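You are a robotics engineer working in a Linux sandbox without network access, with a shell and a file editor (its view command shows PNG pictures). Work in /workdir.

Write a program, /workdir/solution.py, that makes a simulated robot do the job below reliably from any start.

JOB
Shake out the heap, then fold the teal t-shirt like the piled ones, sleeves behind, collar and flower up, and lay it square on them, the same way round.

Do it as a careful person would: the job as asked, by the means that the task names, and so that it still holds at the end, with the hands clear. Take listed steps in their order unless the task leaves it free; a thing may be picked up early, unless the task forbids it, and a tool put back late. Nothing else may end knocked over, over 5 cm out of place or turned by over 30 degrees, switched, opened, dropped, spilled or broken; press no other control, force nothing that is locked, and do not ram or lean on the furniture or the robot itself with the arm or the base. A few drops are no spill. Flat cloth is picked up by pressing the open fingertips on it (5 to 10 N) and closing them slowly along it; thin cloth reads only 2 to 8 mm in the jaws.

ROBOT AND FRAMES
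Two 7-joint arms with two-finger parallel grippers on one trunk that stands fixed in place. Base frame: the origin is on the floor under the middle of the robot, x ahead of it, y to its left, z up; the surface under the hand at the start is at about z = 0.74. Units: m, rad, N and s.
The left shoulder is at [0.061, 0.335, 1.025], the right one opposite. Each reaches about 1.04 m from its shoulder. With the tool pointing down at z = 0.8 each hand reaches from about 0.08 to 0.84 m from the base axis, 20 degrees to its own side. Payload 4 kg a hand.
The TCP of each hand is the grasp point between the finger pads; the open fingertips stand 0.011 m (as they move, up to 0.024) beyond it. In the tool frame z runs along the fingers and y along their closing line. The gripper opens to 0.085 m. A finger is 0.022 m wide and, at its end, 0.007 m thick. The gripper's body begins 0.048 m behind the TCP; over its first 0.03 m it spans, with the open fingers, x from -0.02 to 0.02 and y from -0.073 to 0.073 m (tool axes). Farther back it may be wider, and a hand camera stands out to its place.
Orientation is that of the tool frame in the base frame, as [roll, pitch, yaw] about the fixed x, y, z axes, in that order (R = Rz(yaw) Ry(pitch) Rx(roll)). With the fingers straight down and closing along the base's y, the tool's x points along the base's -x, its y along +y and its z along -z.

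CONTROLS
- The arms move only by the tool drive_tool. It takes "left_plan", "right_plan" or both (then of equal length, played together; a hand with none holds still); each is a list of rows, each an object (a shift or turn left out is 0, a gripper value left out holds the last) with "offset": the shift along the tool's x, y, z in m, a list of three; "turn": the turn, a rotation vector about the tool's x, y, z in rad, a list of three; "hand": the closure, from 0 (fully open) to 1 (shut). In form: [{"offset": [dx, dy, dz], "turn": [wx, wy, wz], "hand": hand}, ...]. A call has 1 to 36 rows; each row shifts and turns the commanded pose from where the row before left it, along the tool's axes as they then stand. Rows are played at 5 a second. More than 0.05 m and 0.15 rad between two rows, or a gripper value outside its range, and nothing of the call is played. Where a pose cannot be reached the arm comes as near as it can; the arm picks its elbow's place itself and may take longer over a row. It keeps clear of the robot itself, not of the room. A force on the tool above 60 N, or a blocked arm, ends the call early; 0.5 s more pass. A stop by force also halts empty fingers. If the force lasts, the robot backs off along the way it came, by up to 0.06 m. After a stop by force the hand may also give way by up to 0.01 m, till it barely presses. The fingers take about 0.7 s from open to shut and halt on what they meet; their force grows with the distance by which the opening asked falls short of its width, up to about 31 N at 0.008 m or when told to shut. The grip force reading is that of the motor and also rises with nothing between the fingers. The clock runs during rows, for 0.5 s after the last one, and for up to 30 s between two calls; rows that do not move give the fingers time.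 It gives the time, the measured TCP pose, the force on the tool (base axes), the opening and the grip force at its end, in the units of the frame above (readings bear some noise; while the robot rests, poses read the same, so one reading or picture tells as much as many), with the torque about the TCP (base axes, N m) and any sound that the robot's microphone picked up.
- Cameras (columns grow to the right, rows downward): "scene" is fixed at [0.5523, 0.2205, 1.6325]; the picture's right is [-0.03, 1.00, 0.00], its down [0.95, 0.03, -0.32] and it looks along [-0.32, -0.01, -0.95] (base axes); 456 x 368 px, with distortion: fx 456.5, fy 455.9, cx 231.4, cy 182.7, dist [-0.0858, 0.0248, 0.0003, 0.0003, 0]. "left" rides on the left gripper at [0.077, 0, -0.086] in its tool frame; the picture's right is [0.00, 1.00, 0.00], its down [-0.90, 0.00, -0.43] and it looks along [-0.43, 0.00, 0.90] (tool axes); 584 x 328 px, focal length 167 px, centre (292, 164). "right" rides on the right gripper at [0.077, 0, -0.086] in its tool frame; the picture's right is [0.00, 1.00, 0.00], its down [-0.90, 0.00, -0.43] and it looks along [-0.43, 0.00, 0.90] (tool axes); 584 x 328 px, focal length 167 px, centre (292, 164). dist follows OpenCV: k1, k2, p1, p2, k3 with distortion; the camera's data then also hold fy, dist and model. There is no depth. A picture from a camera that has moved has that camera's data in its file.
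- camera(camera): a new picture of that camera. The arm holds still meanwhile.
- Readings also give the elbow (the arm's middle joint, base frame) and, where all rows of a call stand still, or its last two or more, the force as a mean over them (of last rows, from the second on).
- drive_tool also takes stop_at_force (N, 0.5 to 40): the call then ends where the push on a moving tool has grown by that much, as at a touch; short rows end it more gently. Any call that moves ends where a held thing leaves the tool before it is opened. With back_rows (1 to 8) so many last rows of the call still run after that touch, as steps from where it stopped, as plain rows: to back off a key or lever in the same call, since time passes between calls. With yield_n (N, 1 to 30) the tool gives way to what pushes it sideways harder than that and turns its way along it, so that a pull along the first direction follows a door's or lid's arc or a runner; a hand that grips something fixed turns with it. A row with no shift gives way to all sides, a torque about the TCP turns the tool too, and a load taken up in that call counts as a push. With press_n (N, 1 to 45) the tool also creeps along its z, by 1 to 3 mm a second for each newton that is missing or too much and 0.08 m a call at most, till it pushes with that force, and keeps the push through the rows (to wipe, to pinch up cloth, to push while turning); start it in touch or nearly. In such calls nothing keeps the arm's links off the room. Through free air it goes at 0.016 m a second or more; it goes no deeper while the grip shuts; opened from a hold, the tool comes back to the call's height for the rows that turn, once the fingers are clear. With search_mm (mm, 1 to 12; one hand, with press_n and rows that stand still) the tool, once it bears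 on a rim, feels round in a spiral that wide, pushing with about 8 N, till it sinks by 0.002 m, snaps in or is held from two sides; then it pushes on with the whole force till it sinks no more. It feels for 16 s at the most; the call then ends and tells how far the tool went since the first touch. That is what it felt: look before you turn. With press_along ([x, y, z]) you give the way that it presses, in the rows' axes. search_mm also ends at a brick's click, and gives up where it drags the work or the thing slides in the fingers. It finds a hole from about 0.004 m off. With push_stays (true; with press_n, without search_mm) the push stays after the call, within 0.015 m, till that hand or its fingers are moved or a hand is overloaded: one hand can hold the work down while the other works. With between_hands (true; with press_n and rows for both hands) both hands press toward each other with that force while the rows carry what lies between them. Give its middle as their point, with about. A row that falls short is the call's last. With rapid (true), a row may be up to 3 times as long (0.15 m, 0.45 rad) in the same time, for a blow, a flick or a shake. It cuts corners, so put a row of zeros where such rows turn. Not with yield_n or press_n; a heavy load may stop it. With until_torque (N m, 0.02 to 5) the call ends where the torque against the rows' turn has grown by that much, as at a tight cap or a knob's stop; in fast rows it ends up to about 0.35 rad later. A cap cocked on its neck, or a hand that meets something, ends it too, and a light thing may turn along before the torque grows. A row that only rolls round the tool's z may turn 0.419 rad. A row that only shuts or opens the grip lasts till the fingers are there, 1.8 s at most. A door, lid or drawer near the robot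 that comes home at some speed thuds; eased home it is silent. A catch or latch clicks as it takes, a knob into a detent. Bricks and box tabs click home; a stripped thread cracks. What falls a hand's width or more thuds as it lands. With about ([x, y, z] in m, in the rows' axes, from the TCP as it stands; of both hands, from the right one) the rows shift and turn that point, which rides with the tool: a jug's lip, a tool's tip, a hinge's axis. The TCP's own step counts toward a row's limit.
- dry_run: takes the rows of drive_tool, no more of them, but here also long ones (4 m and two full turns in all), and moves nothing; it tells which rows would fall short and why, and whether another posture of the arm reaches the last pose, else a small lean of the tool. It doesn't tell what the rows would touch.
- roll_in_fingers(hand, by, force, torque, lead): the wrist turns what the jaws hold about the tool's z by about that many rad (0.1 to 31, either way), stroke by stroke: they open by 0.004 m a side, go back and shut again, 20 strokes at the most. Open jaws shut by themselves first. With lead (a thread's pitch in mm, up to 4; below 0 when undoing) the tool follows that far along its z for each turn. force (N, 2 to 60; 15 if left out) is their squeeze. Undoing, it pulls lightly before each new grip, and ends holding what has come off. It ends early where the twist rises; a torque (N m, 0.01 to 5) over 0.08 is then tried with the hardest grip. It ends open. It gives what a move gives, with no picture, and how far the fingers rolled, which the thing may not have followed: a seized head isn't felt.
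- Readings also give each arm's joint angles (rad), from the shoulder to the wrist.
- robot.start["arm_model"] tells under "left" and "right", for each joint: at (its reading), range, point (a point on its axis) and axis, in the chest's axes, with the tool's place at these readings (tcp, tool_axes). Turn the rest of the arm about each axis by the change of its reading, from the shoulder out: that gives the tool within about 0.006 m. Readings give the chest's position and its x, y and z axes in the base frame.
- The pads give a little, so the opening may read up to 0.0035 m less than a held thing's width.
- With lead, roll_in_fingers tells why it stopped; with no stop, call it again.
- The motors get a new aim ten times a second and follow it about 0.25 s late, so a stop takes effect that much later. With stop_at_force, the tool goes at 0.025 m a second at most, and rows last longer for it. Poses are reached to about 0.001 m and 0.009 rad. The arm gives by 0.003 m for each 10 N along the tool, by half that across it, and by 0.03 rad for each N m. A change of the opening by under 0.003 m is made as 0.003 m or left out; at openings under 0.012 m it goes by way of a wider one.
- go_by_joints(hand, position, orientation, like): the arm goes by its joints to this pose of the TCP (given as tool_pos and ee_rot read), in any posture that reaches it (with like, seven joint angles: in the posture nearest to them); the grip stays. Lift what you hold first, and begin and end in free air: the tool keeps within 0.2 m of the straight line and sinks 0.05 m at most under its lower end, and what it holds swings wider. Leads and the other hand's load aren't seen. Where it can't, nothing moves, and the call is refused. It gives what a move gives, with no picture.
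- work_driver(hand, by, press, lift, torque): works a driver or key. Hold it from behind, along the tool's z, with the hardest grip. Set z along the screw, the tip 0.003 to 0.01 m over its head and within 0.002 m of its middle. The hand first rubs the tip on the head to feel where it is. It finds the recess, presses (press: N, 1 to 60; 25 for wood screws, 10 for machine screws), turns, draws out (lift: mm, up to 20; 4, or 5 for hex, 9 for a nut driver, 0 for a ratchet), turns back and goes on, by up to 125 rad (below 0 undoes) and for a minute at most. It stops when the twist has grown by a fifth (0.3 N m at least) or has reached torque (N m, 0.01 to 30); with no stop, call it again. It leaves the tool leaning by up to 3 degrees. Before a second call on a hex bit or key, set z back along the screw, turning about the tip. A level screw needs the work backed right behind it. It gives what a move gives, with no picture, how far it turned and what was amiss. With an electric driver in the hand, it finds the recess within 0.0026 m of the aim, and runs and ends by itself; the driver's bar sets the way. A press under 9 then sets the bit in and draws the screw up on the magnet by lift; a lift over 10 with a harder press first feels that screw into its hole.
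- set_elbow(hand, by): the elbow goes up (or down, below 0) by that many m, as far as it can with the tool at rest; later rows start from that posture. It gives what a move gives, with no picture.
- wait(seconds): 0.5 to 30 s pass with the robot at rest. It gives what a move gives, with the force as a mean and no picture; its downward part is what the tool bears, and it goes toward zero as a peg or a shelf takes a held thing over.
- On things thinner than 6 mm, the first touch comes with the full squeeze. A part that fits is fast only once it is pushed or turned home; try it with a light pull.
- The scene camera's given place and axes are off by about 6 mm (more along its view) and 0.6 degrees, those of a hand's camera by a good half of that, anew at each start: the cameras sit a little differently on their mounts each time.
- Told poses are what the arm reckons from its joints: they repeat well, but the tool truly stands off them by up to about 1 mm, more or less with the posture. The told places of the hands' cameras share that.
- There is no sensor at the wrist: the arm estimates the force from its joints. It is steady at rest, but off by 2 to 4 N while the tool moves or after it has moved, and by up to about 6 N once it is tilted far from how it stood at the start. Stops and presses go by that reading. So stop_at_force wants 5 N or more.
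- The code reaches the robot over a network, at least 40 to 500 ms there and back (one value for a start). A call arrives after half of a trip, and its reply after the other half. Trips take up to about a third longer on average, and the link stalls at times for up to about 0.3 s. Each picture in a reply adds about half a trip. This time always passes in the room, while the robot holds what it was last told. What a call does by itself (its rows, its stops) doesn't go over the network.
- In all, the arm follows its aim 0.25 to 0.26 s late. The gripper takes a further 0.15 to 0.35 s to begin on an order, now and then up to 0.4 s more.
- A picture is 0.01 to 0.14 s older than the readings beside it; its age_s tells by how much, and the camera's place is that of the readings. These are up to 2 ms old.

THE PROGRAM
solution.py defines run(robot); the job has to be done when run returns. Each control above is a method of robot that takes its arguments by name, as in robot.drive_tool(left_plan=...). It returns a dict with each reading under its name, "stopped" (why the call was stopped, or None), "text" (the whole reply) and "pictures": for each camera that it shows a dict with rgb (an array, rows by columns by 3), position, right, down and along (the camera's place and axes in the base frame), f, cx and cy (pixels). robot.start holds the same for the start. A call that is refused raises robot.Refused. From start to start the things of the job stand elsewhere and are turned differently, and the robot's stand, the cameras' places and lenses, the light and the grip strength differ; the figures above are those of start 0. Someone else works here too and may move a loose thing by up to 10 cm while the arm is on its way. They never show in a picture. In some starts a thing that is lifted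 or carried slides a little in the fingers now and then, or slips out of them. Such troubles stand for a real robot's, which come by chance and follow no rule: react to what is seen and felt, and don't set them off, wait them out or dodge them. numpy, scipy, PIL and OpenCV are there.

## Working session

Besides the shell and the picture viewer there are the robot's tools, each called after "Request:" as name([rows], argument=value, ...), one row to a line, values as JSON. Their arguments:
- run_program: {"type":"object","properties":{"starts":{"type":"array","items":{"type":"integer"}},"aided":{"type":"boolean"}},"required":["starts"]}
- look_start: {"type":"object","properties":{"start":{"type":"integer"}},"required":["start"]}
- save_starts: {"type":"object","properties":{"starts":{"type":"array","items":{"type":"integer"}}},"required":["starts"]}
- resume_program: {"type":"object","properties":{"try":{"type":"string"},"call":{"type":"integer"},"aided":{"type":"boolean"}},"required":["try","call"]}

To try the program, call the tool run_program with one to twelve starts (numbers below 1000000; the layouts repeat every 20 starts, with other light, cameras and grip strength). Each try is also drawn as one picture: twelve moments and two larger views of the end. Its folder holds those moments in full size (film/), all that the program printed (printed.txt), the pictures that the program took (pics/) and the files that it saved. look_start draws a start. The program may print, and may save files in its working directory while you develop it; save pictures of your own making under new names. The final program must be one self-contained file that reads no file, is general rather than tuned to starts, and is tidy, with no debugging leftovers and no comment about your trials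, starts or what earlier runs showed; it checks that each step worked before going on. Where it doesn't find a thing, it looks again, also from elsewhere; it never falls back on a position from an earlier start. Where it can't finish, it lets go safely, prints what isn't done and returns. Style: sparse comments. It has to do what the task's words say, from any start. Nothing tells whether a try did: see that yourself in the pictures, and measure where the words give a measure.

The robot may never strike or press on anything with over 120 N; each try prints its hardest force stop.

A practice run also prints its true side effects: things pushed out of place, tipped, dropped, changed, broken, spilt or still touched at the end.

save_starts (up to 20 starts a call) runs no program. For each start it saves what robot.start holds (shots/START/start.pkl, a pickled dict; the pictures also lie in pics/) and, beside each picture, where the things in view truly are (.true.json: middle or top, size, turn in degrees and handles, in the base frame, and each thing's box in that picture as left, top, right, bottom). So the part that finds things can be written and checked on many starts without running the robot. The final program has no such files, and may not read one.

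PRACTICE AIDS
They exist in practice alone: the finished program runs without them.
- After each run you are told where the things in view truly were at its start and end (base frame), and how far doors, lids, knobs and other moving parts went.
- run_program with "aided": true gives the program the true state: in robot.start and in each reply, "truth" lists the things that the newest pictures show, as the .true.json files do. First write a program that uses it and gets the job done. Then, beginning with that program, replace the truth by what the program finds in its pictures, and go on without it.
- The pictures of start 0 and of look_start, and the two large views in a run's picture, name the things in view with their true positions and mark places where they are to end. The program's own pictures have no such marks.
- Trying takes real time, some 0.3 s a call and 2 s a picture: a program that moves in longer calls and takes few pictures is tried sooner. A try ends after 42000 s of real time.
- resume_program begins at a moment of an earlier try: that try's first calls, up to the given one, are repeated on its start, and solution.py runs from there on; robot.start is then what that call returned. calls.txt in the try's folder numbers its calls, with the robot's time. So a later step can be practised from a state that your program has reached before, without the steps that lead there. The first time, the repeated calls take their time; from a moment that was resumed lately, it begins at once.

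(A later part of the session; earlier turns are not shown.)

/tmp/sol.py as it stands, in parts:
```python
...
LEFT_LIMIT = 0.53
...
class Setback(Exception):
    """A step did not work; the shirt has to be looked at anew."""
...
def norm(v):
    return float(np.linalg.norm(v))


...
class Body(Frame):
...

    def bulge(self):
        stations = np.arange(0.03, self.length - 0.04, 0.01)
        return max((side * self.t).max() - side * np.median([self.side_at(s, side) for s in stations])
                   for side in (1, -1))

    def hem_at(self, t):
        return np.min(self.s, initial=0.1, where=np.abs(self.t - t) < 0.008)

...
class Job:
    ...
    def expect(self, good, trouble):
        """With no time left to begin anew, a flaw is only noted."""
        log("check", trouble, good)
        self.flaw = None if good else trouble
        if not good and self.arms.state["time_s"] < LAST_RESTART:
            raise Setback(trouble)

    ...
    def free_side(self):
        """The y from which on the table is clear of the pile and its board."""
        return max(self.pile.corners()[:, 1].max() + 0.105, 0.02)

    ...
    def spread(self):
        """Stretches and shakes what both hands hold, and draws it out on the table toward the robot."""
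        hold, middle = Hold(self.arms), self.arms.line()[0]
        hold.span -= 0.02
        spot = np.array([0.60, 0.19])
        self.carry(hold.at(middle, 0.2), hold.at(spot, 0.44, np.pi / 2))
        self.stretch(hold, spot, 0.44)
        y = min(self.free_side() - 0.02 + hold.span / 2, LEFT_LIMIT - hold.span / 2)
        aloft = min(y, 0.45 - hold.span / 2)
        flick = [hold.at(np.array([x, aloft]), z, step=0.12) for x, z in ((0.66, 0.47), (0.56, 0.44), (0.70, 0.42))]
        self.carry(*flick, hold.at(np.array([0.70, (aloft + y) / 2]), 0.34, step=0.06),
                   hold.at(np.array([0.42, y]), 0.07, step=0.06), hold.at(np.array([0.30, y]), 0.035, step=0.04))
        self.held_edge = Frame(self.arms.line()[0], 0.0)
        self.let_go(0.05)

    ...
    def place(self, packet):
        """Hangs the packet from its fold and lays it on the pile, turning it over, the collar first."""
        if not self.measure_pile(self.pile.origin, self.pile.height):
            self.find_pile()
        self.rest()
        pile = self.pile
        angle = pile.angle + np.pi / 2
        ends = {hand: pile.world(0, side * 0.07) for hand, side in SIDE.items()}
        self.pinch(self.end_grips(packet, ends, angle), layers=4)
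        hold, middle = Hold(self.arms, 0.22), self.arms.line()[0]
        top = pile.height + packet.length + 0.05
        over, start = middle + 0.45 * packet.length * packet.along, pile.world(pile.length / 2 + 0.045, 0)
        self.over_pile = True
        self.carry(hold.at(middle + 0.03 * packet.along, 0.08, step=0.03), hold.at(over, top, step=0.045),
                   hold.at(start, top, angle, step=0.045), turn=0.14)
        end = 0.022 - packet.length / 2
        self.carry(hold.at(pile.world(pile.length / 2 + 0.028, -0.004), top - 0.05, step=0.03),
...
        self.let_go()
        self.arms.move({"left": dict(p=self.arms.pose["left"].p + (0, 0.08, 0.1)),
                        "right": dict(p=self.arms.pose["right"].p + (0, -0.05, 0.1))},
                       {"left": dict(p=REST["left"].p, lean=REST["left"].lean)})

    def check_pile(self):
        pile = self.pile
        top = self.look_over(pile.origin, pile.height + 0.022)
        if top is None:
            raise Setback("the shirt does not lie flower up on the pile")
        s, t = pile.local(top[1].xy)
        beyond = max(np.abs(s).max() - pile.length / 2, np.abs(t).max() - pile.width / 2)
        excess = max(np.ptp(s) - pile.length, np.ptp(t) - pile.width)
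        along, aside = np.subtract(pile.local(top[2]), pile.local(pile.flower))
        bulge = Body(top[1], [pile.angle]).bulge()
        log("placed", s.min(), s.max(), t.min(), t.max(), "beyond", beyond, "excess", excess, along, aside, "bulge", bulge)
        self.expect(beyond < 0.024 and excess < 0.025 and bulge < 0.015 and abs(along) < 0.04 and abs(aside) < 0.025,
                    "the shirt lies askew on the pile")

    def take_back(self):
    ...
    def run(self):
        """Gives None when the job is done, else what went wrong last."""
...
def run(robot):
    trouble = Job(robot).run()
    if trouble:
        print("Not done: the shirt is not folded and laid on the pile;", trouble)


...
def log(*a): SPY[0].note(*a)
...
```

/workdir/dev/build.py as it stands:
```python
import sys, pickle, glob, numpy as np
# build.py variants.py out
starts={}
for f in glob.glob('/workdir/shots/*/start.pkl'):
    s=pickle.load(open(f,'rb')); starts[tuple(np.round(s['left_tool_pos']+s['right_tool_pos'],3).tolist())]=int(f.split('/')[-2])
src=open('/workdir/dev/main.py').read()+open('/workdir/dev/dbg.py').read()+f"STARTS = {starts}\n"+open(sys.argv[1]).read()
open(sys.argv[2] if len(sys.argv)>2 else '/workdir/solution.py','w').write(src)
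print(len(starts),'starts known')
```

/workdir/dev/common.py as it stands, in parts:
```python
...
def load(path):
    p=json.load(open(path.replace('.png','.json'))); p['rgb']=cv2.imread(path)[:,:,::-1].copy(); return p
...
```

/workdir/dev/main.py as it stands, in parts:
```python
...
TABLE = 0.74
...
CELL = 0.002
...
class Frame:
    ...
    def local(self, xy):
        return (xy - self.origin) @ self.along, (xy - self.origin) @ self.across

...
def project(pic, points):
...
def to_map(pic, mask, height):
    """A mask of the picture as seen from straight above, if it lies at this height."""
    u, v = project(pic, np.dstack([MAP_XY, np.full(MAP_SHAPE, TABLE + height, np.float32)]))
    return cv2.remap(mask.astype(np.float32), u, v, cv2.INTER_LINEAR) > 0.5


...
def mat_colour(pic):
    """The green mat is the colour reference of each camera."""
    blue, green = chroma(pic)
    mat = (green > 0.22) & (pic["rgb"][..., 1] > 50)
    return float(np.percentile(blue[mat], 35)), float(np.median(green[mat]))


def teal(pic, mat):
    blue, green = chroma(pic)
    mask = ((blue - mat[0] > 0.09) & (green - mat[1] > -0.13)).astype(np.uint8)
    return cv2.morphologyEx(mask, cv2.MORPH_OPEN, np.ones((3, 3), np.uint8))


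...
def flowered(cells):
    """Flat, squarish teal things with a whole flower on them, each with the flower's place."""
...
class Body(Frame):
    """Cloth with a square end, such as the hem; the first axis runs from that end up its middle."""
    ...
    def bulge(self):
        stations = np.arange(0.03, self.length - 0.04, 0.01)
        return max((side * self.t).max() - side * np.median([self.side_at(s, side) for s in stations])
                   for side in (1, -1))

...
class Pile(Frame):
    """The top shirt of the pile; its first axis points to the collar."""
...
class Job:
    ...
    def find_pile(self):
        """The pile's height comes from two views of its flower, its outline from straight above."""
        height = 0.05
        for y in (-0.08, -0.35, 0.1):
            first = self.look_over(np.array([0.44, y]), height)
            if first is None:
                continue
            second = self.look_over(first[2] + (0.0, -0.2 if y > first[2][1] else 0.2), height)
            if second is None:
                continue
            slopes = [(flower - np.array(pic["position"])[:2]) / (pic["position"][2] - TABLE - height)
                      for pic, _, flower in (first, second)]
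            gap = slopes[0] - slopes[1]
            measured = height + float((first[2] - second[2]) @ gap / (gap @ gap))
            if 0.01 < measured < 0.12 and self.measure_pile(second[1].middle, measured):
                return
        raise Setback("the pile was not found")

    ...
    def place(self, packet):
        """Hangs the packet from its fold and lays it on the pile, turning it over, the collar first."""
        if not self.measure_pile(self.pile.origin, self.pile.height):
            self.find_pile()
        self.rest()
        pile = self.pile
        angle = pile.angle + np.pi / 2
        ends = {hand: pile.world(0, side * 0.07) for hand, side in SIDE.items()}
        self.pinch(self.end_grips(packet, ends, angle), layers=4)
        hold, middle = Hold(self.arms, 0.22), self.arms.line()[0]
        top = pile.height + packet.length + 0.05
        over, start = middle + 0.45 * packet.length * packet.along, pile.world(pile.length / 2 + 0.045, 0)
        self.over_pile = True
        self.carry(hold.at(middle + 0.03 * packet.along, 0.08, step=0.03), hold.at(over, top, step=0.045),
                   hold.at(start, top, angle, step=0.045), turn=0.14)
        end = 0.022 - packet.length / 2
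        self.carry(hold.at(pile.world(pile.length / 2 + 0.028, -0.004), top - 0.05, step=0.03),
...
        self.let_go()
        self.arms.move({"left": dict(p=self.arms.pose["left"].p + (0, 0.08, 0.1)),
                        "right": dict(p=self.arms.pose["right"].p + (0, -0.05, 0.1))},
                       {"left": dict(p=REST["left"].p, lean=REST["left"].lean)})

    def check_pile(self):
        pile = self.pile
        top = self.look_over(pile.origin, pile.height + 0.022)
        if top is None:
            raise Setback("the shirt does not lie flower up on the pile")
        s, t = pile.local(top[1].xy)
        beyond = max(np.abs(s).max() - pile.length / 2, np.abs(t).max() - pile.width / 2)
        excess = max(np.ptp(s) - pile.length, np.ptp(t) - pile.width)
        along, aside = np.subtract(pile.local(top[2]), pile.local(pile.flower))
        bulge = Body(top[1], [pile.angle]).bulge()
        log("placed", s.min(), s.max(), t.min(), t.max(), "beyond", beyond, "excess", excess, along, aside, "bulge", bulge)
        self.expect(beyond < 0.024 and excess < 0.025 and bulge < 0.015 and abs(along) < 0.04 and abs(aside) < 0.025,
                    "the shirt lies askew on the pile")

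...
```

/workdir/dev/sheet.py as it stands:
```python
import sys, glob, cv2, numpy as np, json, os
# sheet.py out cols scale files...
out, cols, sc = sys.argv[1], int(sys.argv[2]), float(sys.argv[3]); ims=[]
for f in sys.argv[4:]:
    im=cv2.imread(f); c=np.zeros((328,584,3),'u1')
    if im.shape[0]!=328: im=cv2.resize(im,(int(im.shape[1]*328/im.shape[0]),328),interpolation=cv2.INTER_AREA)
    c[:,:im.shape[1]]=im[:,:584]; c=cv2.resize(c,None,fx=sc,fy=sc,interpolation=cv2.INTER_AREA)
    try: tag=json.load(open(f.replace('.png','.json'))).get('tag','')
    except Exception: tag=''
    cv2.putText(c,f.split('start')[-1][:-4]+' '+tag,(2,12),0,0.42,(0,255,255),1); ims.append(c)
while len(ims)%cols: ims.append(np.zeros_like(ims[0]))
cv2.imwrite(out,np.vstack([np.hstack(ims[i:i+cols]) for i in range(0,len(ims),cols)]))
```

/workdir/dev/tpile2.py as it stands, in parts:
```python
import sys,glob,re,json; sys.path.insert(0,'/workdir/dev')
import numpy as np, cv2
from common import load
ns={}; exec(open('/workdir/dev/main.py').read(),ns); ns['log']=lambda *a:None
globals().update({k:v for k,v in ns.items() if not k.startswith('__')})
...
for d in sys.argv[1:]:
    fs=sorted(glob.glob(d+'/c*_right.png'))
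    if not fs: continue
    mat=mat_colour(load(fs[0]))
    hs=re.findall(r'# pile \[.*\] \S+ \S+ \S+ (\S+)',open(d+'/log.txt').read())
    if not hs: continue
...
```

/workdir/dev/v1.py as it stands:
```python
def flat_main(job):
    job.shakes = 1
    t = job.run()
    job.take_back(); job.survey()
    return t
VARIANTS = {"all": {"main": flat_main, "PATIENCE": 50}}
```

```bash
cd /workdir; python3 dev/sheet.py /tmp/a.png 2 1.2 $(for d in runs/014_start202 runs/014_start204 runs/014_start208; do grep "place/pinch/drift\] camera" $d/log.txt | awk -v d=$d '{printf "%s/c%03d_%s.png\n", d, $1, $6}'; done)
```

```text
(no output)
```

View /tmp/a.png

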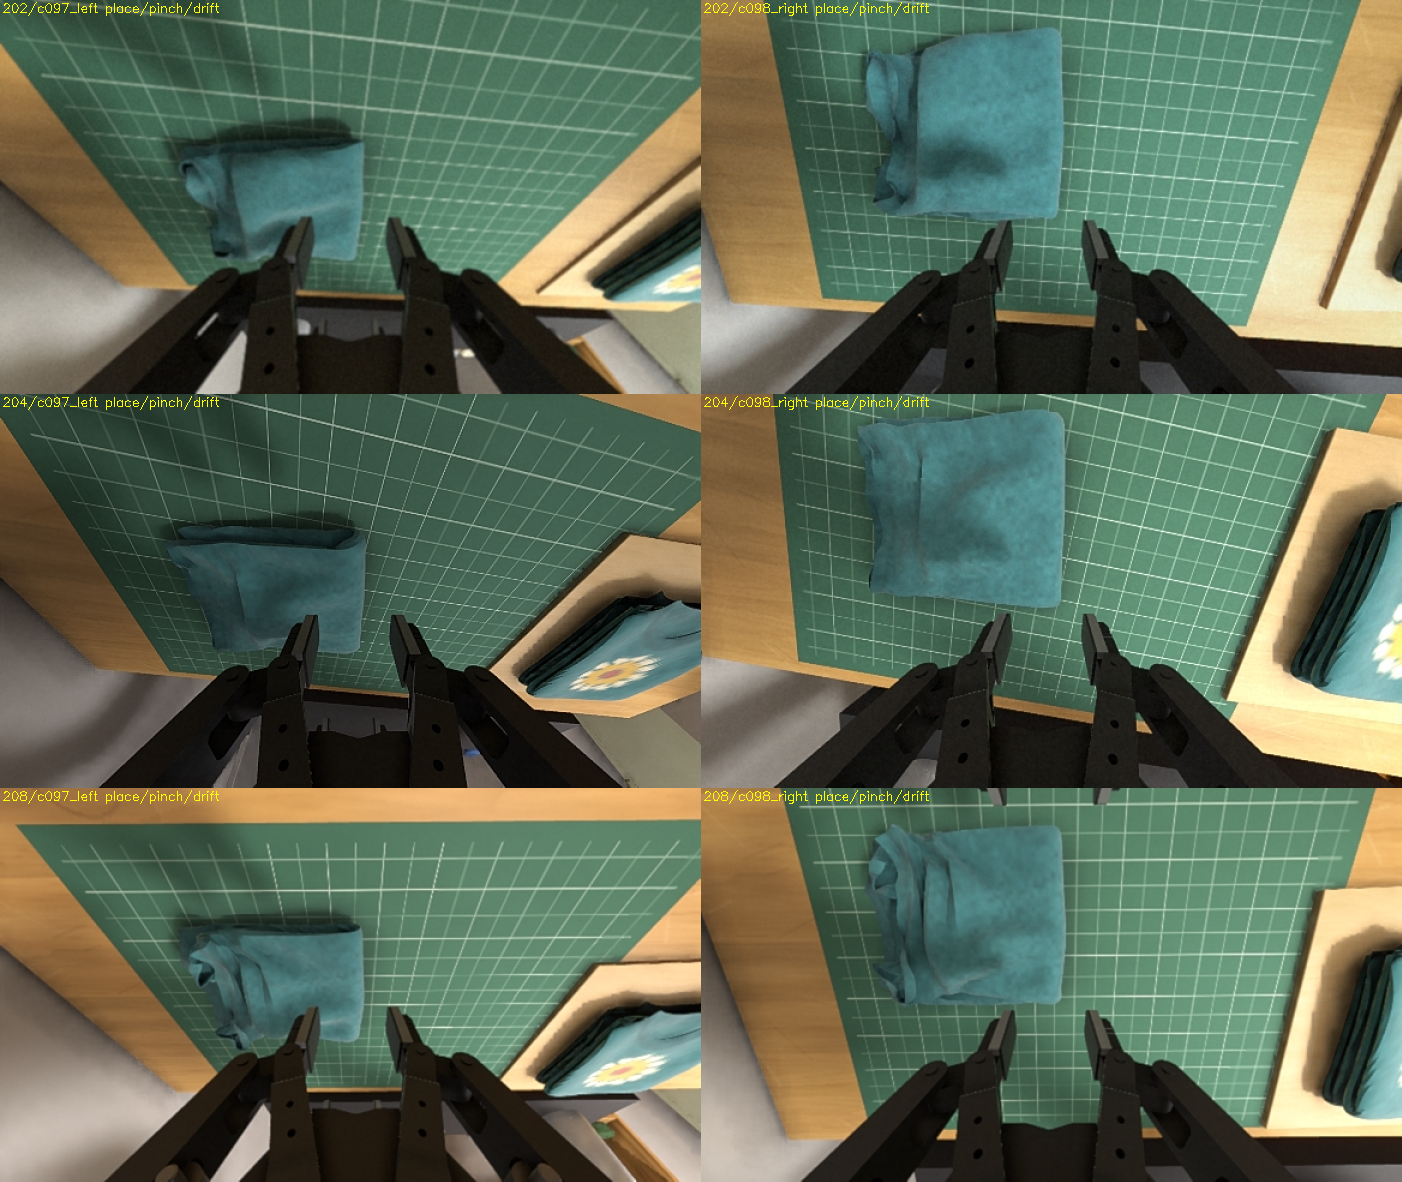

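```bash
cd /workdir; cat > dev/tfin2.py <<'EOF'
import sys,glob,re,json; sys.path.insert(0,'/workdir/dev')
import numpy as np, cv2
from common import load
ns={}; exec(open('/workdir/dev/main.py').read(),ns); ns['log']=lambda *a:None
globals().update({k:v for k,v in ns.items() if not k.startswith('__')})
ims=[]
for d in sys.argv[1:]:
    fs=sorted(glob.glob(d+'/c*_right.png')); mat=mat_colour(load(fs[0]))
    h=float(re.findall(r'# pile \[.*\] \S+ \S+ \S+ (\S+)',open(d+'/log.txt').read())[0])
    for f in fs:
        p=load(f)
        if 'measure_pile' in p['tag']: pile=Pile(*flowered(to_map(p,teal(p,mat),h))[0],h)
        if 'check_pile' in p['tag']:
            fl=flowered(to_map(p,teal(p,mat),h+0.022))
            if not fl: print(d,'none'); continue
            pa,fl=fl[0]; s,t=pile.local(pa.xy); b=Body(pa,[pile.angle])
            st=np.arange(-0.08,0.081,0.01)
            m1=[(side*t).max()-np.median([(side*t)[np.abs(s-x)<0.005].max() for x in st]) for side in (1,-1)]
            m2=[(side*t).max()-np.percentile([(side*t)[np.abs(s-x)<0.005].max() for x in st],30) for side in (1,-1)]
            m3=[(side*t).max()-np.percentile(side*t,97) for side in (1,-1)]
            print(d[5:],'s',np.round([s.min(),s.max()],3),'t',np.round([t.min(),t.max()],3),'bulge',round(b.bulge(),3),'m1',np.round(m1,3),'m2',np.round(m2,3),'m3',np.round(m3,3),'fill',round(len(s)*CELL**2/np.ptp(s)/np.ptp(t),3))
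            res=0.001; S,T=np.meshgrid(np.arange(0.15,-0.15,-res),np.arange(0.135,-0.135,-res),indexing='ij')
            P=pile.origin+S[...,None]*pile.along+T[...,None]*pile.across; U,V=project(p,np.dstack([P,np.full_like(S,TABLE+h+0.022)]))
            im=cv2.remap(p['rgb'],U,V,cv2.INTER_CUBIC); im=np.clip(im*(135/np.percentile(im[100:200,90:180,1],40)),0,255).astype('u1')
            cv2.putText(im,d[5:]+f' {max(m1):.3f}',(4,14),0,0.5,(255,255,255),1); ims.append(im)
while len(ims)%6: ims.append(ims[0]*0)
cv2.imwrite('/tmp/a.png',np.vstack([np.hstack(ims[i:i+6]) for i in range(0,len(ims),6)])[...,::-1])
EOF
python3 dev/tfin2.py runs/009_* runs/011_* runs/013_* runs/014_*
```

```text
009_start12 s [-0.134  0.117] t [-0.09   0.116] bulge 0.006 m1 [0.008 0.002] m2 [0.011 0.002] m3 [0.015 0.009] fill 0.887
009_start13 s [-0.123  0.12 ] t [-0.098  0.122] bulge 0.013 m1 [0.013 0.011] m2 [0.015 0.013] m3 [0.018 0.017] fill 0.834
009_start2 s [-0.119  0.124] t [-0.1    0.093] bulge 0.003 m1 [0.004 0.001] m2 [0.006 0.002] m3 [0.01  0.008] fill 0.918
009_start5 s [-0.125  0.119] t [-0.1    0.111] bulge 0.004 m1 [0.002 0.004] m2 [0.003 0.007] m3 [0.009 0.013] fill 0.878
011_start110 s [-0.118  0.116] t [-0.083  0.102] bulge 0.004 m1 [0.003 0.004] m2 [0.006 0.005] m3 [0.01 0.01] fill 0.886
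011_start111 s [-0.113  0.115] t [-0.091  0.097] bulge 0.006 m1 [0.004 0.006] m2 [0.004 0.012] m3 [0.008 0.012] fill 0.896
011_start115 s [-0.115  0.131] t [-0.094  0.121] bulge 0.014 m1 [0.017 0.005] m2 [0.022 0.015] m3 [0.018 0.012] fill 0.823
011_start116 s [-0.115  0.108] t [-0.084  0.107] bulge 0.003 m1 [0.002 0.004] m2 [0.003 0.006] m3 [0.008 0.01 ] fill 0.91
011_start117 s [-0.117  0.125] t [-0.103  0.114] bulge 0.01 m1 [0.008 0.012] m2 [0.011 0.015] m3 [0.015 0.016] fill 0.838
011_start118 s [-0.108  0.112] t [-0.091  0.102] bulge 0.005 m1 [0.005 0.003] m2 [0.009 0.004] m3 [0.012 0.008] fill 0.881
013_start100 s [-0.109  0.133] t [-0.099  0.087] bulge 0.004 m1 [0.003 0.007] m2 [0.004 0.011] m3 [0.01  0.012] fill 0.875
013_start101 s [-0.113  0.11 ] t [-0.087  0.102] bulge 0.003 m1 [0.006 0.004] m2 [0.007 0.004] m3 [0.011 0.009] fill 0.861
013_start103 s [-0.115  0.118] t [-0.102  0.092] bulge 0.004 m1 [0.004 0.004] m2 [0.004 0.007] m3 [0.009 0.011] fill 0.903
013_start107 s [-0.117  0.126] t [-0.096  0.093] bulge 0.005 m1 [0.005 0.004] m2 [0.006 0.008] m3 [0.01  0.012] fill 0.893
013_start114 s [-0.114  0.11 ] t [-0.101  0.095] bulge 0.01 m1 [0.007 0.011] m2 [0.009 0.015] m3 [0.012 0.016] fill 0.881
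013_start119 s [-0.108  0.112] t [-0.098  0.093] bulge 0.008 m1 [0.003 0.01 ] m2 [0.005 0.014] m3 [0.01  0.016] fill 0.869
014_start202 s [-0.119  0.1  ] t [-0.09   0.111] bulge 0.006 m1 [0.013 0.007] m2 [0.018 0.009] m3 [0.019 0.012] fill 0.839
014_start204 s [-0.117  0.107] t [-0.092  0.09 ] bulge 0.003 m1 [0.003 0.003] m2 [0.004 0.004] m3 [0.009 0.009] fill 0.907
014_start205 s [-0.123  0.098] t [-0.089  0.091] bulge 0.007 m1 [0.006 0.005] m2 [0.007 0.009] m3 [0.011 0.012] fill 0.871
014_start206 s [-0.115  0.108] t [-0.098  0.096] bulge 0.002 m1 [0.003 0.007] m2 [0.006 0.012] m3 [0.01  0.014] fill 0.879
014_start208 s [-0.119  0.11 ] t [-0.088  0.095] bulge 0.004 m1 [0.004 0.002] m2 [0.006 0.003] m3 [0.011 0.008] fill 0.918
014_start209 s [-0.117  0.115] t [-0.095  0.091] bulge 0.004 m1 [0.003 0.005] m2 [0.004 0.011] m3 [0.009 0.013] fill 0.883
```

View /tmp/a.png

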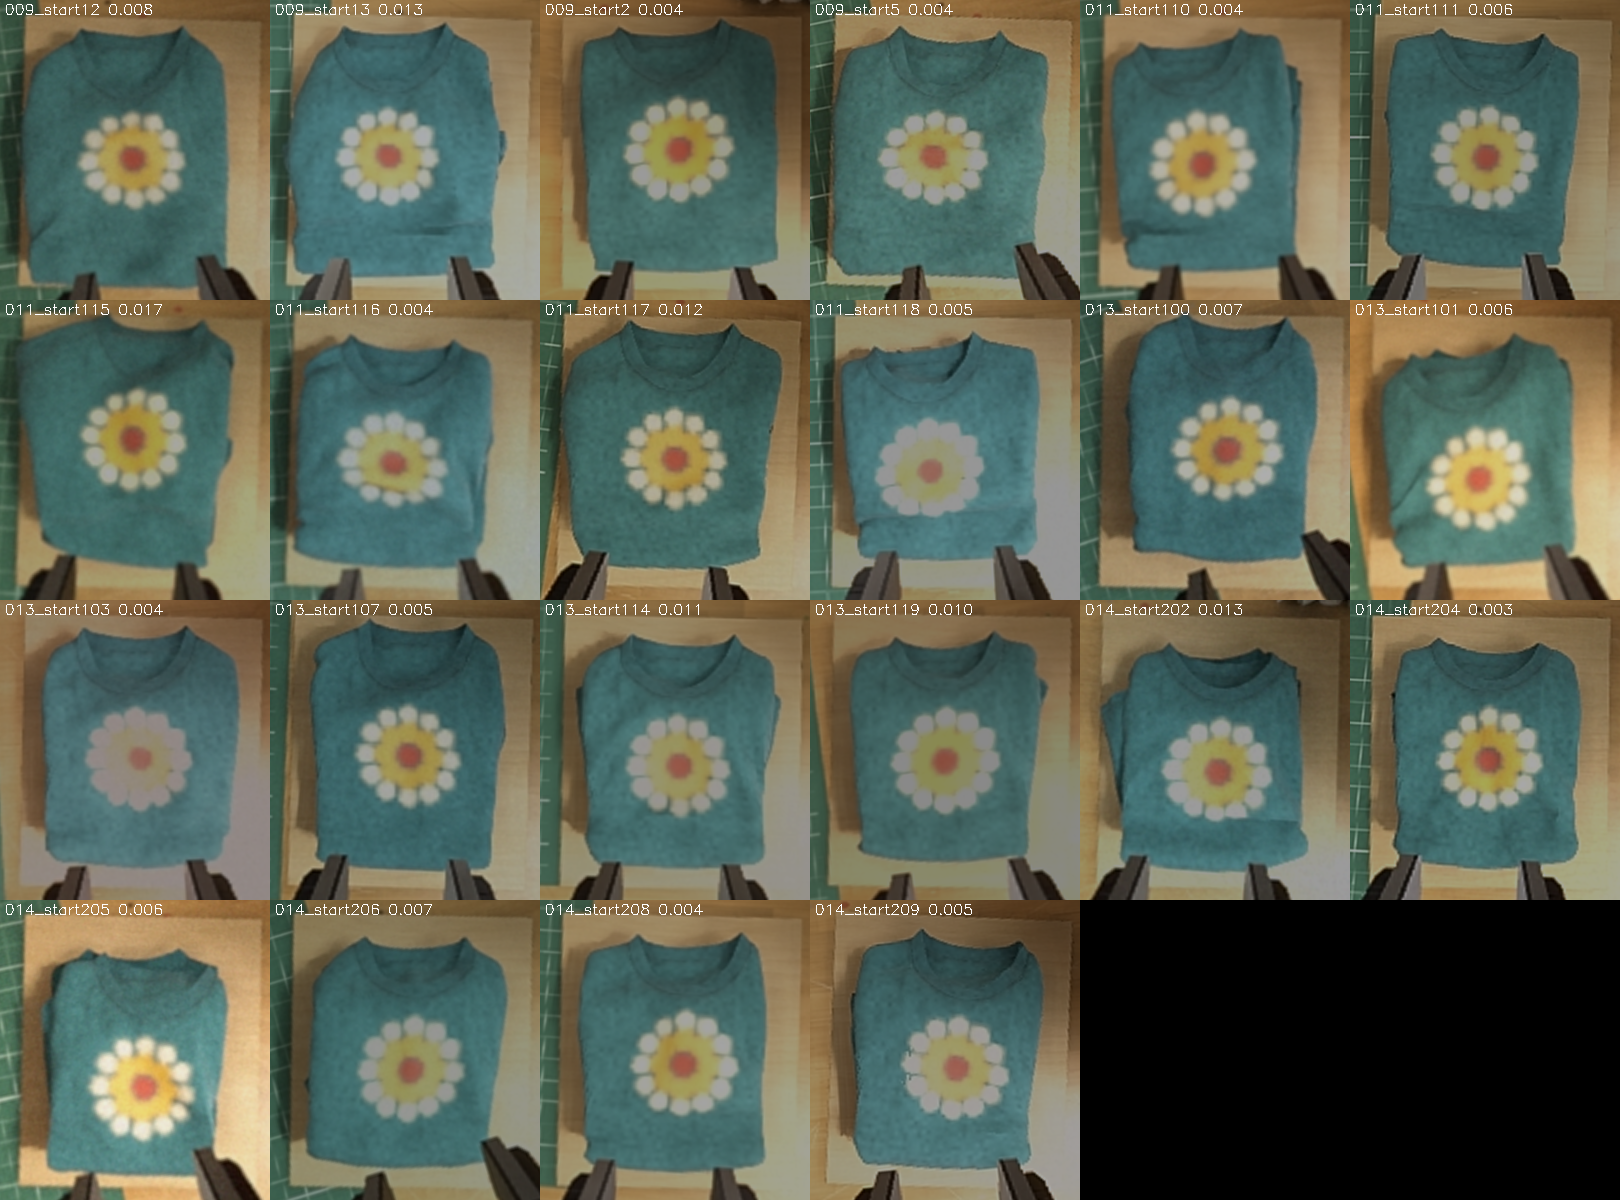

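```bash
cd /workdir; for d in runs/009_* runs/011_* runs/013_*; do echo -n "$d "; grep "check_pile.*camera" $d/log.txt | head -1 | sed 's/.*neck/neck/'; done; python3 - <<'EOF'
import json,glob,numpy as np
for d in sorted(glob.glob('/workdir/runs/01[13]_*')):
    for f in sorted(glob.glob(d+'/c[0-9]*_right.json')):
        m=json.load(open(f))
        if 'check_pile' in m['tag']:
            t={x['name']:x for x in m['truth'][::-1]}; ps=[x for x in m['truth'] if x['name'].startswith('folded')]
            sh=t['teal t-shirt']; C=np.array(sh['corners'])[:,:2]
            print(d[-8:],np.round([np.linalg.norm(C[i]-C[(i+1)%4]) for i in range(4)],3),sh['top_z'],sh['centre'],sh['lies_open']); break
EOF
```

```text
runs/009_start12 neck=[0.569, -0.186, 0.792] open=0.35 top=0.829
runs/009_start13 neck=[0.588, -0.162, 0.791] open=0.35 top=0.826
runs/009_start2 neck=[0.564, -0.29, 0.788] open=0.32 top=0.825
runs/009_start4 runs/009_start5 neck=[0.569, -0.164, 0.792] open=0.35 top=0.825
runs/009_start8 runs/011_start110 neck=[0.553, -0.169, 0.792] open=0.29 top=0.827
runs/011_start111 neck=[0.531, -0.214, 0.792] open=0.29 top=0.83
runs/011_start115 neck=[0.571, -0.174, 0.775] open=0.33 top=0.827
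runs/011_start116 neck=[0.532, -0.166, 0.792] open=0.29 top=0.831
runs/011_start117 neck=[0.553, -0.213, 0.792] open=0.33 top=0.825
runs/011_start118 neck=[0.527, -0.169, 0.792] open=0.28 top=0.826
runs/013_start100 neck=[0.555, -0.193, 0.788] open=0.29 top=0.829
runs/013_start101 neck=[0.516, -0.243, 0.797] open=0.27 top=0.835
runs/013_start103 neck=[0.535, -0.257, 0.793] open=0.3 top=0.828
runs/013_start107 neck=[0.545, -0.232, 0.791] open=0.3 top=0.825
runs/013_start114 neck=[0.507, -0.223, 0.794] open=0.29 top=0.832
runs/013_start119 neck=[0.521, -0.244, 0.792] open=0.27 top=0.83
start110 [0.166 0.206 0.169 0.222] 0.827 [0.427, -0.171, 0.804] 0.29
start111 [0.208 0.166 0.212 0.187] 0.83 [0.408, -0.2, 0.805] 0.29
start115 [0.202 0.207 0.166 0.25 ] 0.827 [0.439, -0.154, 0.802] 0.33
start116 [0.188 0.181 0.202 0.179] 0.831 [0.414, -0.14, 0.805] 0.29
start117 [0.213 0.208 0.174 0.206] 0.825 [0.422, -0.216, 0.802] 0.33
start118 [0.195 0.193 0.17  0.205] 0.826 [0.411, -0.179, 0.804] 0.28
start100 [0.211 0.164 0.216 0.167] 0.829 [0.435, -0.136, 0.807] 0.29
start101 [0.182 0.161 0.187 0.19 ] 0.835 [0.405, -0.24, 0.806] 0.27
start103 [0.204 0.176 0.201 0.178] 0.828 [0.409, -0.253, 0.805] 0.3
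start107 [0.176 0.212 0.162 0.219] 0.825 [0.41, -0.228, 0.804] 0.3
start114 [0.176 0.203 0.157 0.201] 0.832 [0.382, -0.222, 0.805] 0.29
start119 [0.196 0.167 0.21  0.174] 0.83 [0.41, -0.231, 0.806] 0.27
```

```bash
cd /workdir/dev; cp main.py old/main_e.py; python3 - <<'EOF'
s=open('main.py').read()
def rep(a,b,n=1):
    global s
    assert s.count(a)==n,(a,s.count(a))
    s=s.replace(a,b)
i=s.index('    def bulge(self):'); j=s.index('    def hem_at(self, t):')
s=s[:i]+s[j:]
rep('''        bulge = Body(top[1], [pile.angle]).bulge()
''','')
rep('''        along, aside = np.subtract(pile.local(top[2]), pile.local(pile.flower))
''','''        squareness = len(s) * CELL ** 2 / (np.ptp(s) * np.ptp(t))
        along, aside = np.subtract(pile.local(top[2]), pile.local(pile.flower))
''')
rep('"bulge", bulge)','"fill", squareness)')
rep('''        self.expect(beyond < 0.024 and excess < 0.025 and bulge < 0.015 and abs(along) < 0.04 and abs(aside) < 0.025,
                    "the shirt lies askew on the pile")
''','''        self.expect(beyond < 0.025 and excess < 0.025 and squareness > 0.85
                    and -0.018 < along < 0.04 and abs(aside) < 0.025, "the shirt lies askew on the pile")
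''')
rep("end = 0.022 - packet.length / 2","end = 0.03 - packet.length / 2")
rep("pile.height + 0.078","pile.height + 0.088"); rep("pile.height + 0.06)","pile.height + 0.07)")
rep("y = min(self.free_side() - 0.02 + hold.span / 2, LEFT_LIMIT - hold.span / 2)","y = min(max(self.free_side() - 0.02 + hold.span / 2, 0.21), LEFT_LIMIT - hold.span / 2)")
open('main.py','w').write(s)
EOF
cat > v7.py <<'EOF'
def redo_main(job):
    check, count = job.check_pile, []
    def forced():
        count.append(1); check()
        if len(count) == 1: raise Setback("forced redo")
    job.check_pile = forced
    return job.run()
VARIANTS = {"all": dict(real=17000, blind=True, main=redo_main)}
EOF
python3 build.py v1.py /tmp/sol.py; cd /tmp/s1; SOL=/tmp/sol.py INIT=flat ANG=0 timeout 550 python3 /workdir/dev/sim.py 6 2>&1 | tail -3; cd /workdir/dev; sed -i 's/,.bulge.,round(b.bulge(),3)//' tfin2.py; python3 build.py v7.py; sed -n '/def check_pile/,/def take_back/p' main.py
```

```text
32 starts known
end: the shirt does not lie flower up on the pile
seed 6 t=139 awake=37 real=27 edges(mm) near 97 far -192 right -457 left 408 top 18 neck [-0.186  0.41 ]
32 starts known
    def check_pile(self):
        pile = self.pile
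        top = self.look_over(pile.origin, pile.height + 0.022)
        if top is None:
            raise Setback("the shirt does not lie flower up on the pile")
        s, t = pile.local(top[1].xy)
        beyond = max(np.abs(s).max() - pile.length / 2, np.abs(t).max() - pile.width / 2)
        excess = max(np.ptp(s) - pile.length, np.ptp(t) - pile.width)
        along, aside = np.subtract(pile.local(top[2]), pile.local(pile.flower))
        bulge = Body(top[1], [pile.angle]).bulge()
        log("placed", s.min(), s.max(), t.min(), t.max(), "beyond", beyond, "excess", excess, along, aside, "bulge", bulge)
        self.expect(beyond < 0.024 and excess < 0.025 and bulge < 0.015 and abs(along) < 0.04 and abs(aside) < 0.025,
                    "the shirt lies askew on the pile")

    def take_back(self):
Traceback (most recent call last):
  File "<stdin>", line 21, in <module>
  File "<stdin>", line 4, in rep
AssertionError: ('pile.height + 0.06)', 0)
```

```bash
cd /workdir/dev; grep -n "pile.height + 0.0" main.py; python3 - <<'EOF'
s=open('main.py').read()
def rep(a,b,n=1):
    global s
    assert s.count(a)==n,(a,s.count(a))
    s=s.replace(a,b)
i=s.index('    def bulge(self):'); j=s.index('    def hem_at(self, t):')
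s=s[:i]+s[j:]
rep('''        bulge = Body(top[1], [pile.angle]).bulge()
''','')
rep('''        along, aside = np.subtract(pile.local(top[2]), pile.local(pile.flower))
''','''        squareness = len(s) * CELL ** 2 / (np.ptp(s) * np.ptp(t))
        along, aside = np.subtract(pile.local(top[2]), pile.local(pile.flower))
''')
rep('"bulge", bulge)','"fill", squareness)')
rep('''        self.expect(beyond < 0.024 and excess < 0.025 and bulge < 0.015 and abs(along) < 0.04 and abs(aside) < 0.025,
                    "the shirt lies askew on the pile")
''','''        self.expect(beyond < 0.025 and excess < 0.025 and squareness > 0.85
                    and -0.018 < along < 0.04 and abs(aside) < 0.025, "the shirt lies askew on the pile")
''')
rep("end = 0.022 - packet.length / 2","end = 0.03 - packet.length / 2")
rep("pile.height + 0.078","pile.height + 0.088"); rep("pile.height + 0.06, step","pile.height + 0.07, step") if "pile.height + 0.06, step" in s else rep("pile.height + 0.06), step","pile.height + 0.07), step")
rep("y = min(self.free_side() - 0.02 + hold.span / 2, LEFT_LIMIT - hold.span / 2)","y = min(max(self.free_side() - 0.02 + hold.span / 2, 0.21), LEFT_LIMIT - hold.span / 2)")
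open('main.py','w').write(s)
EOF
sed -n '/def place/,/def take_back/p' main.py
```

```text
928:                   hold.at(pile.world(end + 0.04, -0.004), pile.height + 0.078, step=0.04),
929:                   hold.at(pile.world(end, -0.004), pile.height + 0.06, step=0.02))
937:        top = self.look_over(pile.origin, pile.height + 0.022)
    def place(self, packet):
        """Hangs the packet from its fold and lays it on the pile, turning it over, the collar first."""
        if not self.measure_pile(self.pile.origin, self.pile.height):
            self.find_pile()
        self.rest()
        pile = self.pile
        angle = pile.angle + np.pi / 2
        ends = {hand: pile.world(0, side * 0.07) for hand, side in SIDE.items()}
        self.pinch(self.end_grips(packet, ends, angle), layers=4)
        hold, middle = Hold(self.arms, 0.22), self.arms.line()[0]
        top = pile.height + packet.length + 0.05
        over, start = middle + 0.45 * packet.length * packet.along, pile.world(pile.length / 2 + 0.045, 0)
        self.over_pile = True
        self.carry(hold.at(middle + 0.03 * packet.along, 0.08, step=0.03), hold.at(over, top, step=0.045),
                   hold.at(start, top, angle, step=0.045), turn=0.14)
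        end = 0.03 - packet.length / 2
        self.carry(hold.at(pile.world(pile.length / 2 + 0.028, -0.004), top - 0.05, step=0.03),
                   hold.at(pile.world(end + 0.04, -0.004), pile.height + 0.088, step=0.04),
                   hold.at(pile.world(end, -0.004), pile.height + 0.07, step=0.02))
        self.let_go()
        self.arms.move({"left": dict(p=self.arms.pose["left"].p + (0, 0.08, 0.1)),
                        "right": dict(p=self.arms.pose["right"].p + (0, -0.05, 0.1))},
                       {"left": dict(p=REST["left"].p, lean=REST["left"].lean)})

    def check_pile(self):
        pile = self.pile
        top = self.look_over(pile.origin, pile.height + 0.022)
        if top is None:
            raise Setback("the shirt does not lie flower up on the pile")
        s, t = pile.local(top[1].xy)
        beyond = max(np.abs(s).max() - pile.length / 2, np.abs(t).max() - pile.width / 2)
        excess = max(np.ptp(s) - pile.length, np.ptp(t) - pile.width)
        squareness = len(s) * CELL ** 2 / (np.ptp(s) * np.ptp(t))
        along, aside = np.subtract(pile.local(top[2]), pile.local(pile.flower))
        log("placed", s.min(), s.max(), t.min(), t.max(), "beyond", beyond, "excess", excess, along, aside, "fill", squareness)
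        self.expect(beyond < 0.025 and excess < 0.025 and squareness > 0.85
                    and -0.018 < along < 0.04 and abs(aside) < 0.025, "the shirt lies askew on the pile")

    def take_back(self):
```

```bash
cd /workdir/dev; python3 build.py v1.py /tmp/sol.py; cd /tmp/s1; SOL=/tmp/sol.py INIT=flat ANG=0 timeout 550 python3 /workdir/dev/sim.py 6 2>&1 | tail -3; cd /workdir/dev; python3 build.py v7.py; cd ..; python3 - <<'EOF'
import sys; sys.path.insert(0,'/workdir/dev')
import glob, numpy as np
from common import load
ns={}; exec(open('/workdir/dev/main.py').read(),ns); ns['log']=lambda *a:print(*a)
class R:
    def __init__(s,d): s.d=d
for d in ['runs/014_start202','runs/014_start205','runs/014_start208']:
    fs=sorted(glob.glob(d+'/c*_right.png')); mat=ns['mat_colour'](load(fs[0])); j=ns['Job'].__new__(ns['Job'])
    j.arms=type('A',(),{'state':{'time_s':900}})
    for f in fs:
        p=load(f); top=lambda h:(p,*ns['flowered'](ns['to_map'](p,ns['teal'](p,mat),h))[0])
        if 'measure_pile' in p['tag']: j.pile=ns['Pile'](*top(0.044)[1:],0.044)
        if 'check_pile' in p['tag']: j.look_over=lambda xy,h:top(h); j.check_pile()
EOF
```

```text
32 starts known
end: the shirt does not lie flower up on the pile
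seed 6 t=139 awake=37 real=27 edges(mm) near 88 far -176 right -435 left 384 top 16 neck [-0.099  0.418]
32 starts known
placed -0.11902397950347332 0.09953994911840533 -0.09024887953147356 0.10875330387476387 beyond 0.01904133867323672 excess 0.019578253003183138 0.004385146902638561 -0.004624464233486386 fill 0.8371594890670288
check the shirt lies askew on the pile False
placed -0.12318589677595124 0.09765581335214767 -0.08982274089708253 0.09332799353264382 beyond 0.014621428327053959 excess 0.0037127732303043337 -0.013195335021262435 -0.008045565549059129 fill 0.8711578116435418
check the shirt lies askew on the pile True
placed -0.11788521271598915 0.10947446099503011 -0.08803907836179432 0.09381980234469235 beyond 0.010453185003988008 excess 0.01249561828701698 0.01171735699396388 -0.011090962733507948 fill 0.9170110384458574
check the shirt lies askew on the pile True
```

Request:
run_program(starts=[122,130,131,132,133,135], aided=true)

```text
start 122: the program ran to its end; ended at 813 s after 308 calls; force stops 0; side effects: none; picture: runs/015_start122/film.png
truly, at the start (base frame, m): teal t-shirt middle [0.435, 0.313, 0.775], its own corners (two of the hem, then the upper outer ends) [[0.428, 0.269, 0.741], [0.408, 0.319, 0.742], [0.426, 0.428, 0.741], [0.493, 0.273, 0.741]], the middle of its top edge [0.436, 0.342, 0.797], 18% lying open; folded teal t-shirt middle [0.445, -0.301, 0.78], turned -86.0 degrees; folded teal t-shirt middle [0.447, -0.307, 0.759], turned -88.0 degrees
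truly, at the end (base frame, m): teal t-shirt middle [0.423, -0.299, 0.806], its own corners (two of the hem, then the upper outer ends) [[0.532, -0.233, 0.792], [0.516, -0.343, 0.808], [0.45, -0.334, 0.801], [0.456, -0.26, 0.81]], the middle of its top edge [0.535, -0.294, 0.792], 27% lying open; folded teal t-shirt middle [0.445, -0.301, 0.78], turned -86.0 degrees; folded teal t-shirt middle [0.447, -0.307, 0.759], turned -88.0 degrees; pile board middle [0.444, -0.306, 0.744], turned -87.0 degrees
truly, parts that move: stock room door turns from 0 (shut) to 100 (open) degrees: 92 at the start, 92 to 92 on the way, 92 at the end; stock room door lever turns from 0 (shut) to 40 (open) degrees: -0 at the start, -0 to -0 on the way, -0 at the end
end: None

start 130: the program ran to its end; ended at 528 s after 227 calls; force stops 0; side effects: none; picture: runs/015_start130/film.png
truly, at the start (base frame, m): teal t-shirt middle [0.435, 0.313, 0.775], its own corners (two of the hem, then the upper outer ends) [[0.428, 0.269, 0.741], [0.408, 0.319, 0.742], [0.426, 0.428, 0.741], [0.493, 0.273, 0.741]], the middle of its top edge [0.436, 0.342, 0.797], 18% lying open; folded teal t-shirt middle [0.446, -0.183, 0.78], turned -95.0 degrees; folded teal t-shirt middle [0.443, -0.196, 0.759], turned -98.0 degrees; pile board middle [0.444, -0.188, 0.744], turned -96.0 degrees
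truly, at the end (base frame, m): teal t-shirt middle [0.426, -0.179, 0.807], its own corners (two of the hem, then the upper outer ends) [[0.509, -0.148, 0.8], [0.517, -0.228, 0.806], [0.445, -0.16, 0.799], [0.479, -0.145, 0.813]], the middle of its top edge [0.531, -0.191, 0.793], 24% lying open; folded teal t-shirt middle [0.445, -0.183, 0.78], turned -95.0 degrees; folded teal t-shirt middle [0.443, -0.196, 0.759], turned -98.0 degrees; pile board middle [0.444, -0.188, 0.744], turned -96.0 degrees
truly, parts that move: stock room door turns from 0 (shut) to 100 (open) degrees: 92 at the start, 92 to 92 on the way, 92 at the end; stock room door lever turns from 0 (shut) to 40 (open) degrees: -0 at the start, -0 to -0 on the way, -0 at the end
end: None

start 131: the program ran to its end; ended at 816 s after 314 calls; force stops 0; side effects: fair tee is still touched; picture: runs/015_start131/film.png
truly, at the start (base frame, m): teal t-shirt middle [0.435, 0.313, 0.775], its own corners (two of the hem, then the upper outer ends) [[0.428, 0.269, 0.741], [0.408, 0.319, 0.742], [0.426, 0.428, 0.741], [0.493, 0.273, 0.741]], the middle of its top edge [0.436, 0.342, 0.797], 18% lying open; folded teal t-shirt middle [0.42, -0.208, 0.78], turned -91.0 degrees; folded teal t-shirt middle [0.419, -0.218, 0.759], turned -93.0 degrees; pile board middle [0.419, -0.213, 0.744], turned -92.0 degrees
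truly, at the end (base frame, m): teal t-shirt middle [0.408, -0.209, 0.812], its own corners (two of the hem, then the upper outer ends) [[0.462, -0.169, 0.806], [0.461, -0.25, 0.792], [0.444, -0.246, 0.812], [0.449, -0.164, 0.813]], the middle of its top edge [0.533, -0.214, 0.792], 25% lying open; folded teal t-shirt middle [0.42, -0.208, 0.78], turned -91.0 degrees; folded teal t-shirt middle [0.419, -0.218, 0.759], turned -93.0 degrees; pile board middle [0.419, -0.213, 0.744], turned -92.0 degrees; guest towel middle [0.754, -0.436, 0.756], its own corners [[0.629, -0.364, 0.741], [0.631, -0.535, 0.741], [0.672, -0.55, 0.741], [0.661, -0.346, 0.741]], 30% lying open
truly, parts that move: stock room door turns from 0 (shut) to 100 (open) degrees: 92 at the start, 92 to 92 on the way, 92 at the end; stock room door lever turns from 0 (shut) to 40 (open) degrees: -0 at the start, -0 to -0 on the way, -0 at the end
time cap

start 132: the program ran to its end; ended at 532 s after 200 calls; force stops 0; side effects: none; picture: runs/015_start132/film.png
truly, at the start (base frame, m): teal t-shirt middle [0.432, 0.317, 0.772], its own corners (two of the hem, then the upper outer ends) [[0.511, 0.321, 0.741], [0.439, 0.312, 0.741], [0.383, 0.415, 0.741], [0.487, 0.24, 0.741]], the middle of its top edge [0.348, 0.339, 0.745], 20% lying open; folded teal t-shirt middle [0.45, -0.174, 0.78], turned -98.0 degrees; folded teal t-shirt middle [0.447, -0.188, 0.759], turned -101.0 degrees; pile board middle [0.448, -0.179, 0.744], turned -100.0 degrees
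truly, at the end (base frame, m): teal t-shirt middle [0.428, -0.16, 0.806], its own corners (two of the hem, then the upper outer ends) [[0.524, -0.138, 0.801], [0.514, -0.216, 0.796], [0.482, -0.197, 0.816], [0.432, -0.112, 0.807]], the middle of its top edge [0.543, -0.165, 0.792], 25% lying open; folded teal t-shirt middle [0.45, -0.174, 0.78], turned -98.0 degrees; folded teal t-shirt middle [0.447, -0.188, 0.759], turned -101.0 degrees; pile board middle [0.448, -0.179, 0.744], turned -100.0 degrees
truly, parts that move: stock room door turns from 0 (shut) to 100 (open) degrees: 92 at the start, 92 to 92 on the way, 92 at the end; stock room door lever turns from 0 (shut) to 40 (open) degrees: -0 at the start, -0 to -0 on the way, -0 at the end
end: None

start 133: the program ran to its end; ended at 824 s after 315 calls; force stops 0; side effects: fair tee is still touched; picture: runs/015_start133/film.png
truly, at the start (base frame, m): teal t-shirt middle [0.435, 0.339, 0.775], its own corners (two of the hem, then the upper outer ends) [[0.442, 0.383, 0.741], [0.462, 0.333, 0.742], [0.445, 0.223, 0.741], [0.377, 0.379, 0.741]], the middle of its top edge [0.434, 0.309, 0.797], 18% lying open; folded teal t-shirt middle [0.468, -0.17, 0.78], turned -91.0 degrees; folded teal t-shirt middle [0.467, -0.18, 0.759], turned -94.0 degrees; pile board middle [0.467, -0.175, 0.744], turned -92.0 degrees
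truly, at the end (base frame, m): teal t-shirt middle [0.488, 0.308, 0.754], its own corners (two of the hem, then the upper outer ends) [[0.506, 0.374, 0.787], [0.452, 0.36, 0.783], [0.478, 0.326, 0.756], [0.51, 0.309, 0.75]], the middle of its top edge [0.479, 0.411, 0.742], 24% lying open
truly, parts that move: stock room door turns from 0 (shut) to 100 (open) degrees: 92 at the start, 92 to 92 on the way, 92 at the end; stock room door lever turns from 0 (shut) to 40 (open) degrees: -0 at the start, -0 to -0 on the way, -0 at the end
time cap

start 135: the program ran to its end; ended at 803 s after 323 calls; force stops 0; side effects: none; picture: runs/015_start135/film.png
truly, at the start (base frame, m): teal t-shirt middle [0.435, 0.313, 0.775], its own corners (two of the hem, then the upper outer ends) [[0.428, 0.269, 0.741], [0.408, 0.319, 0.742], [0.426, 0.429, 0.741], [0.493, 0.273, 0.741]], the middle of its top edge [0.436, 0.342, 0.797], 18% lying open; folded teal t-shirt middle [0.44, -0.164, 0.78], turned -87.0 degrees; folded teal t-shirt middle [0.44, -0.171, 0.759], turned -89.0 degrees; pile board middle [0.439, -0.169, 0.744], turned -88.0 degrees
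truly, at the end (base frame, m): teal t-shirt middle [0.439, -0.159, 0.805], its own corners (two of the hem, then the upper outer ends) [[0.534, -0.073, 0.799], [0.544, -0.229, 0.795], [0.494, -0.15, 0.807], [0.452, -0.121, 0.812]], the middle of its top edge [0.546, -0.14, 0.792], 28% lying open; folded teal t-shirt middle [0.447, -0.153, 0.78], turned -86.0 degrees; folded teal t-shirt middle [0.449, -0.16, 0.759], turned -88.0 degrees; pile board middle [0.446, -0.159, 0.744], turned -87.0 degrees
truly, parts that move: stock room door turns from 0 (shut) to 100 (open) degrees: 92 at the start, 92 to 92 on the way, 92 at the end; stock room door lever turns from 0 (shut) to 40 (open) degrees: -0 at the start, -0 to -0 on the way, -0 at the end
end: None
```

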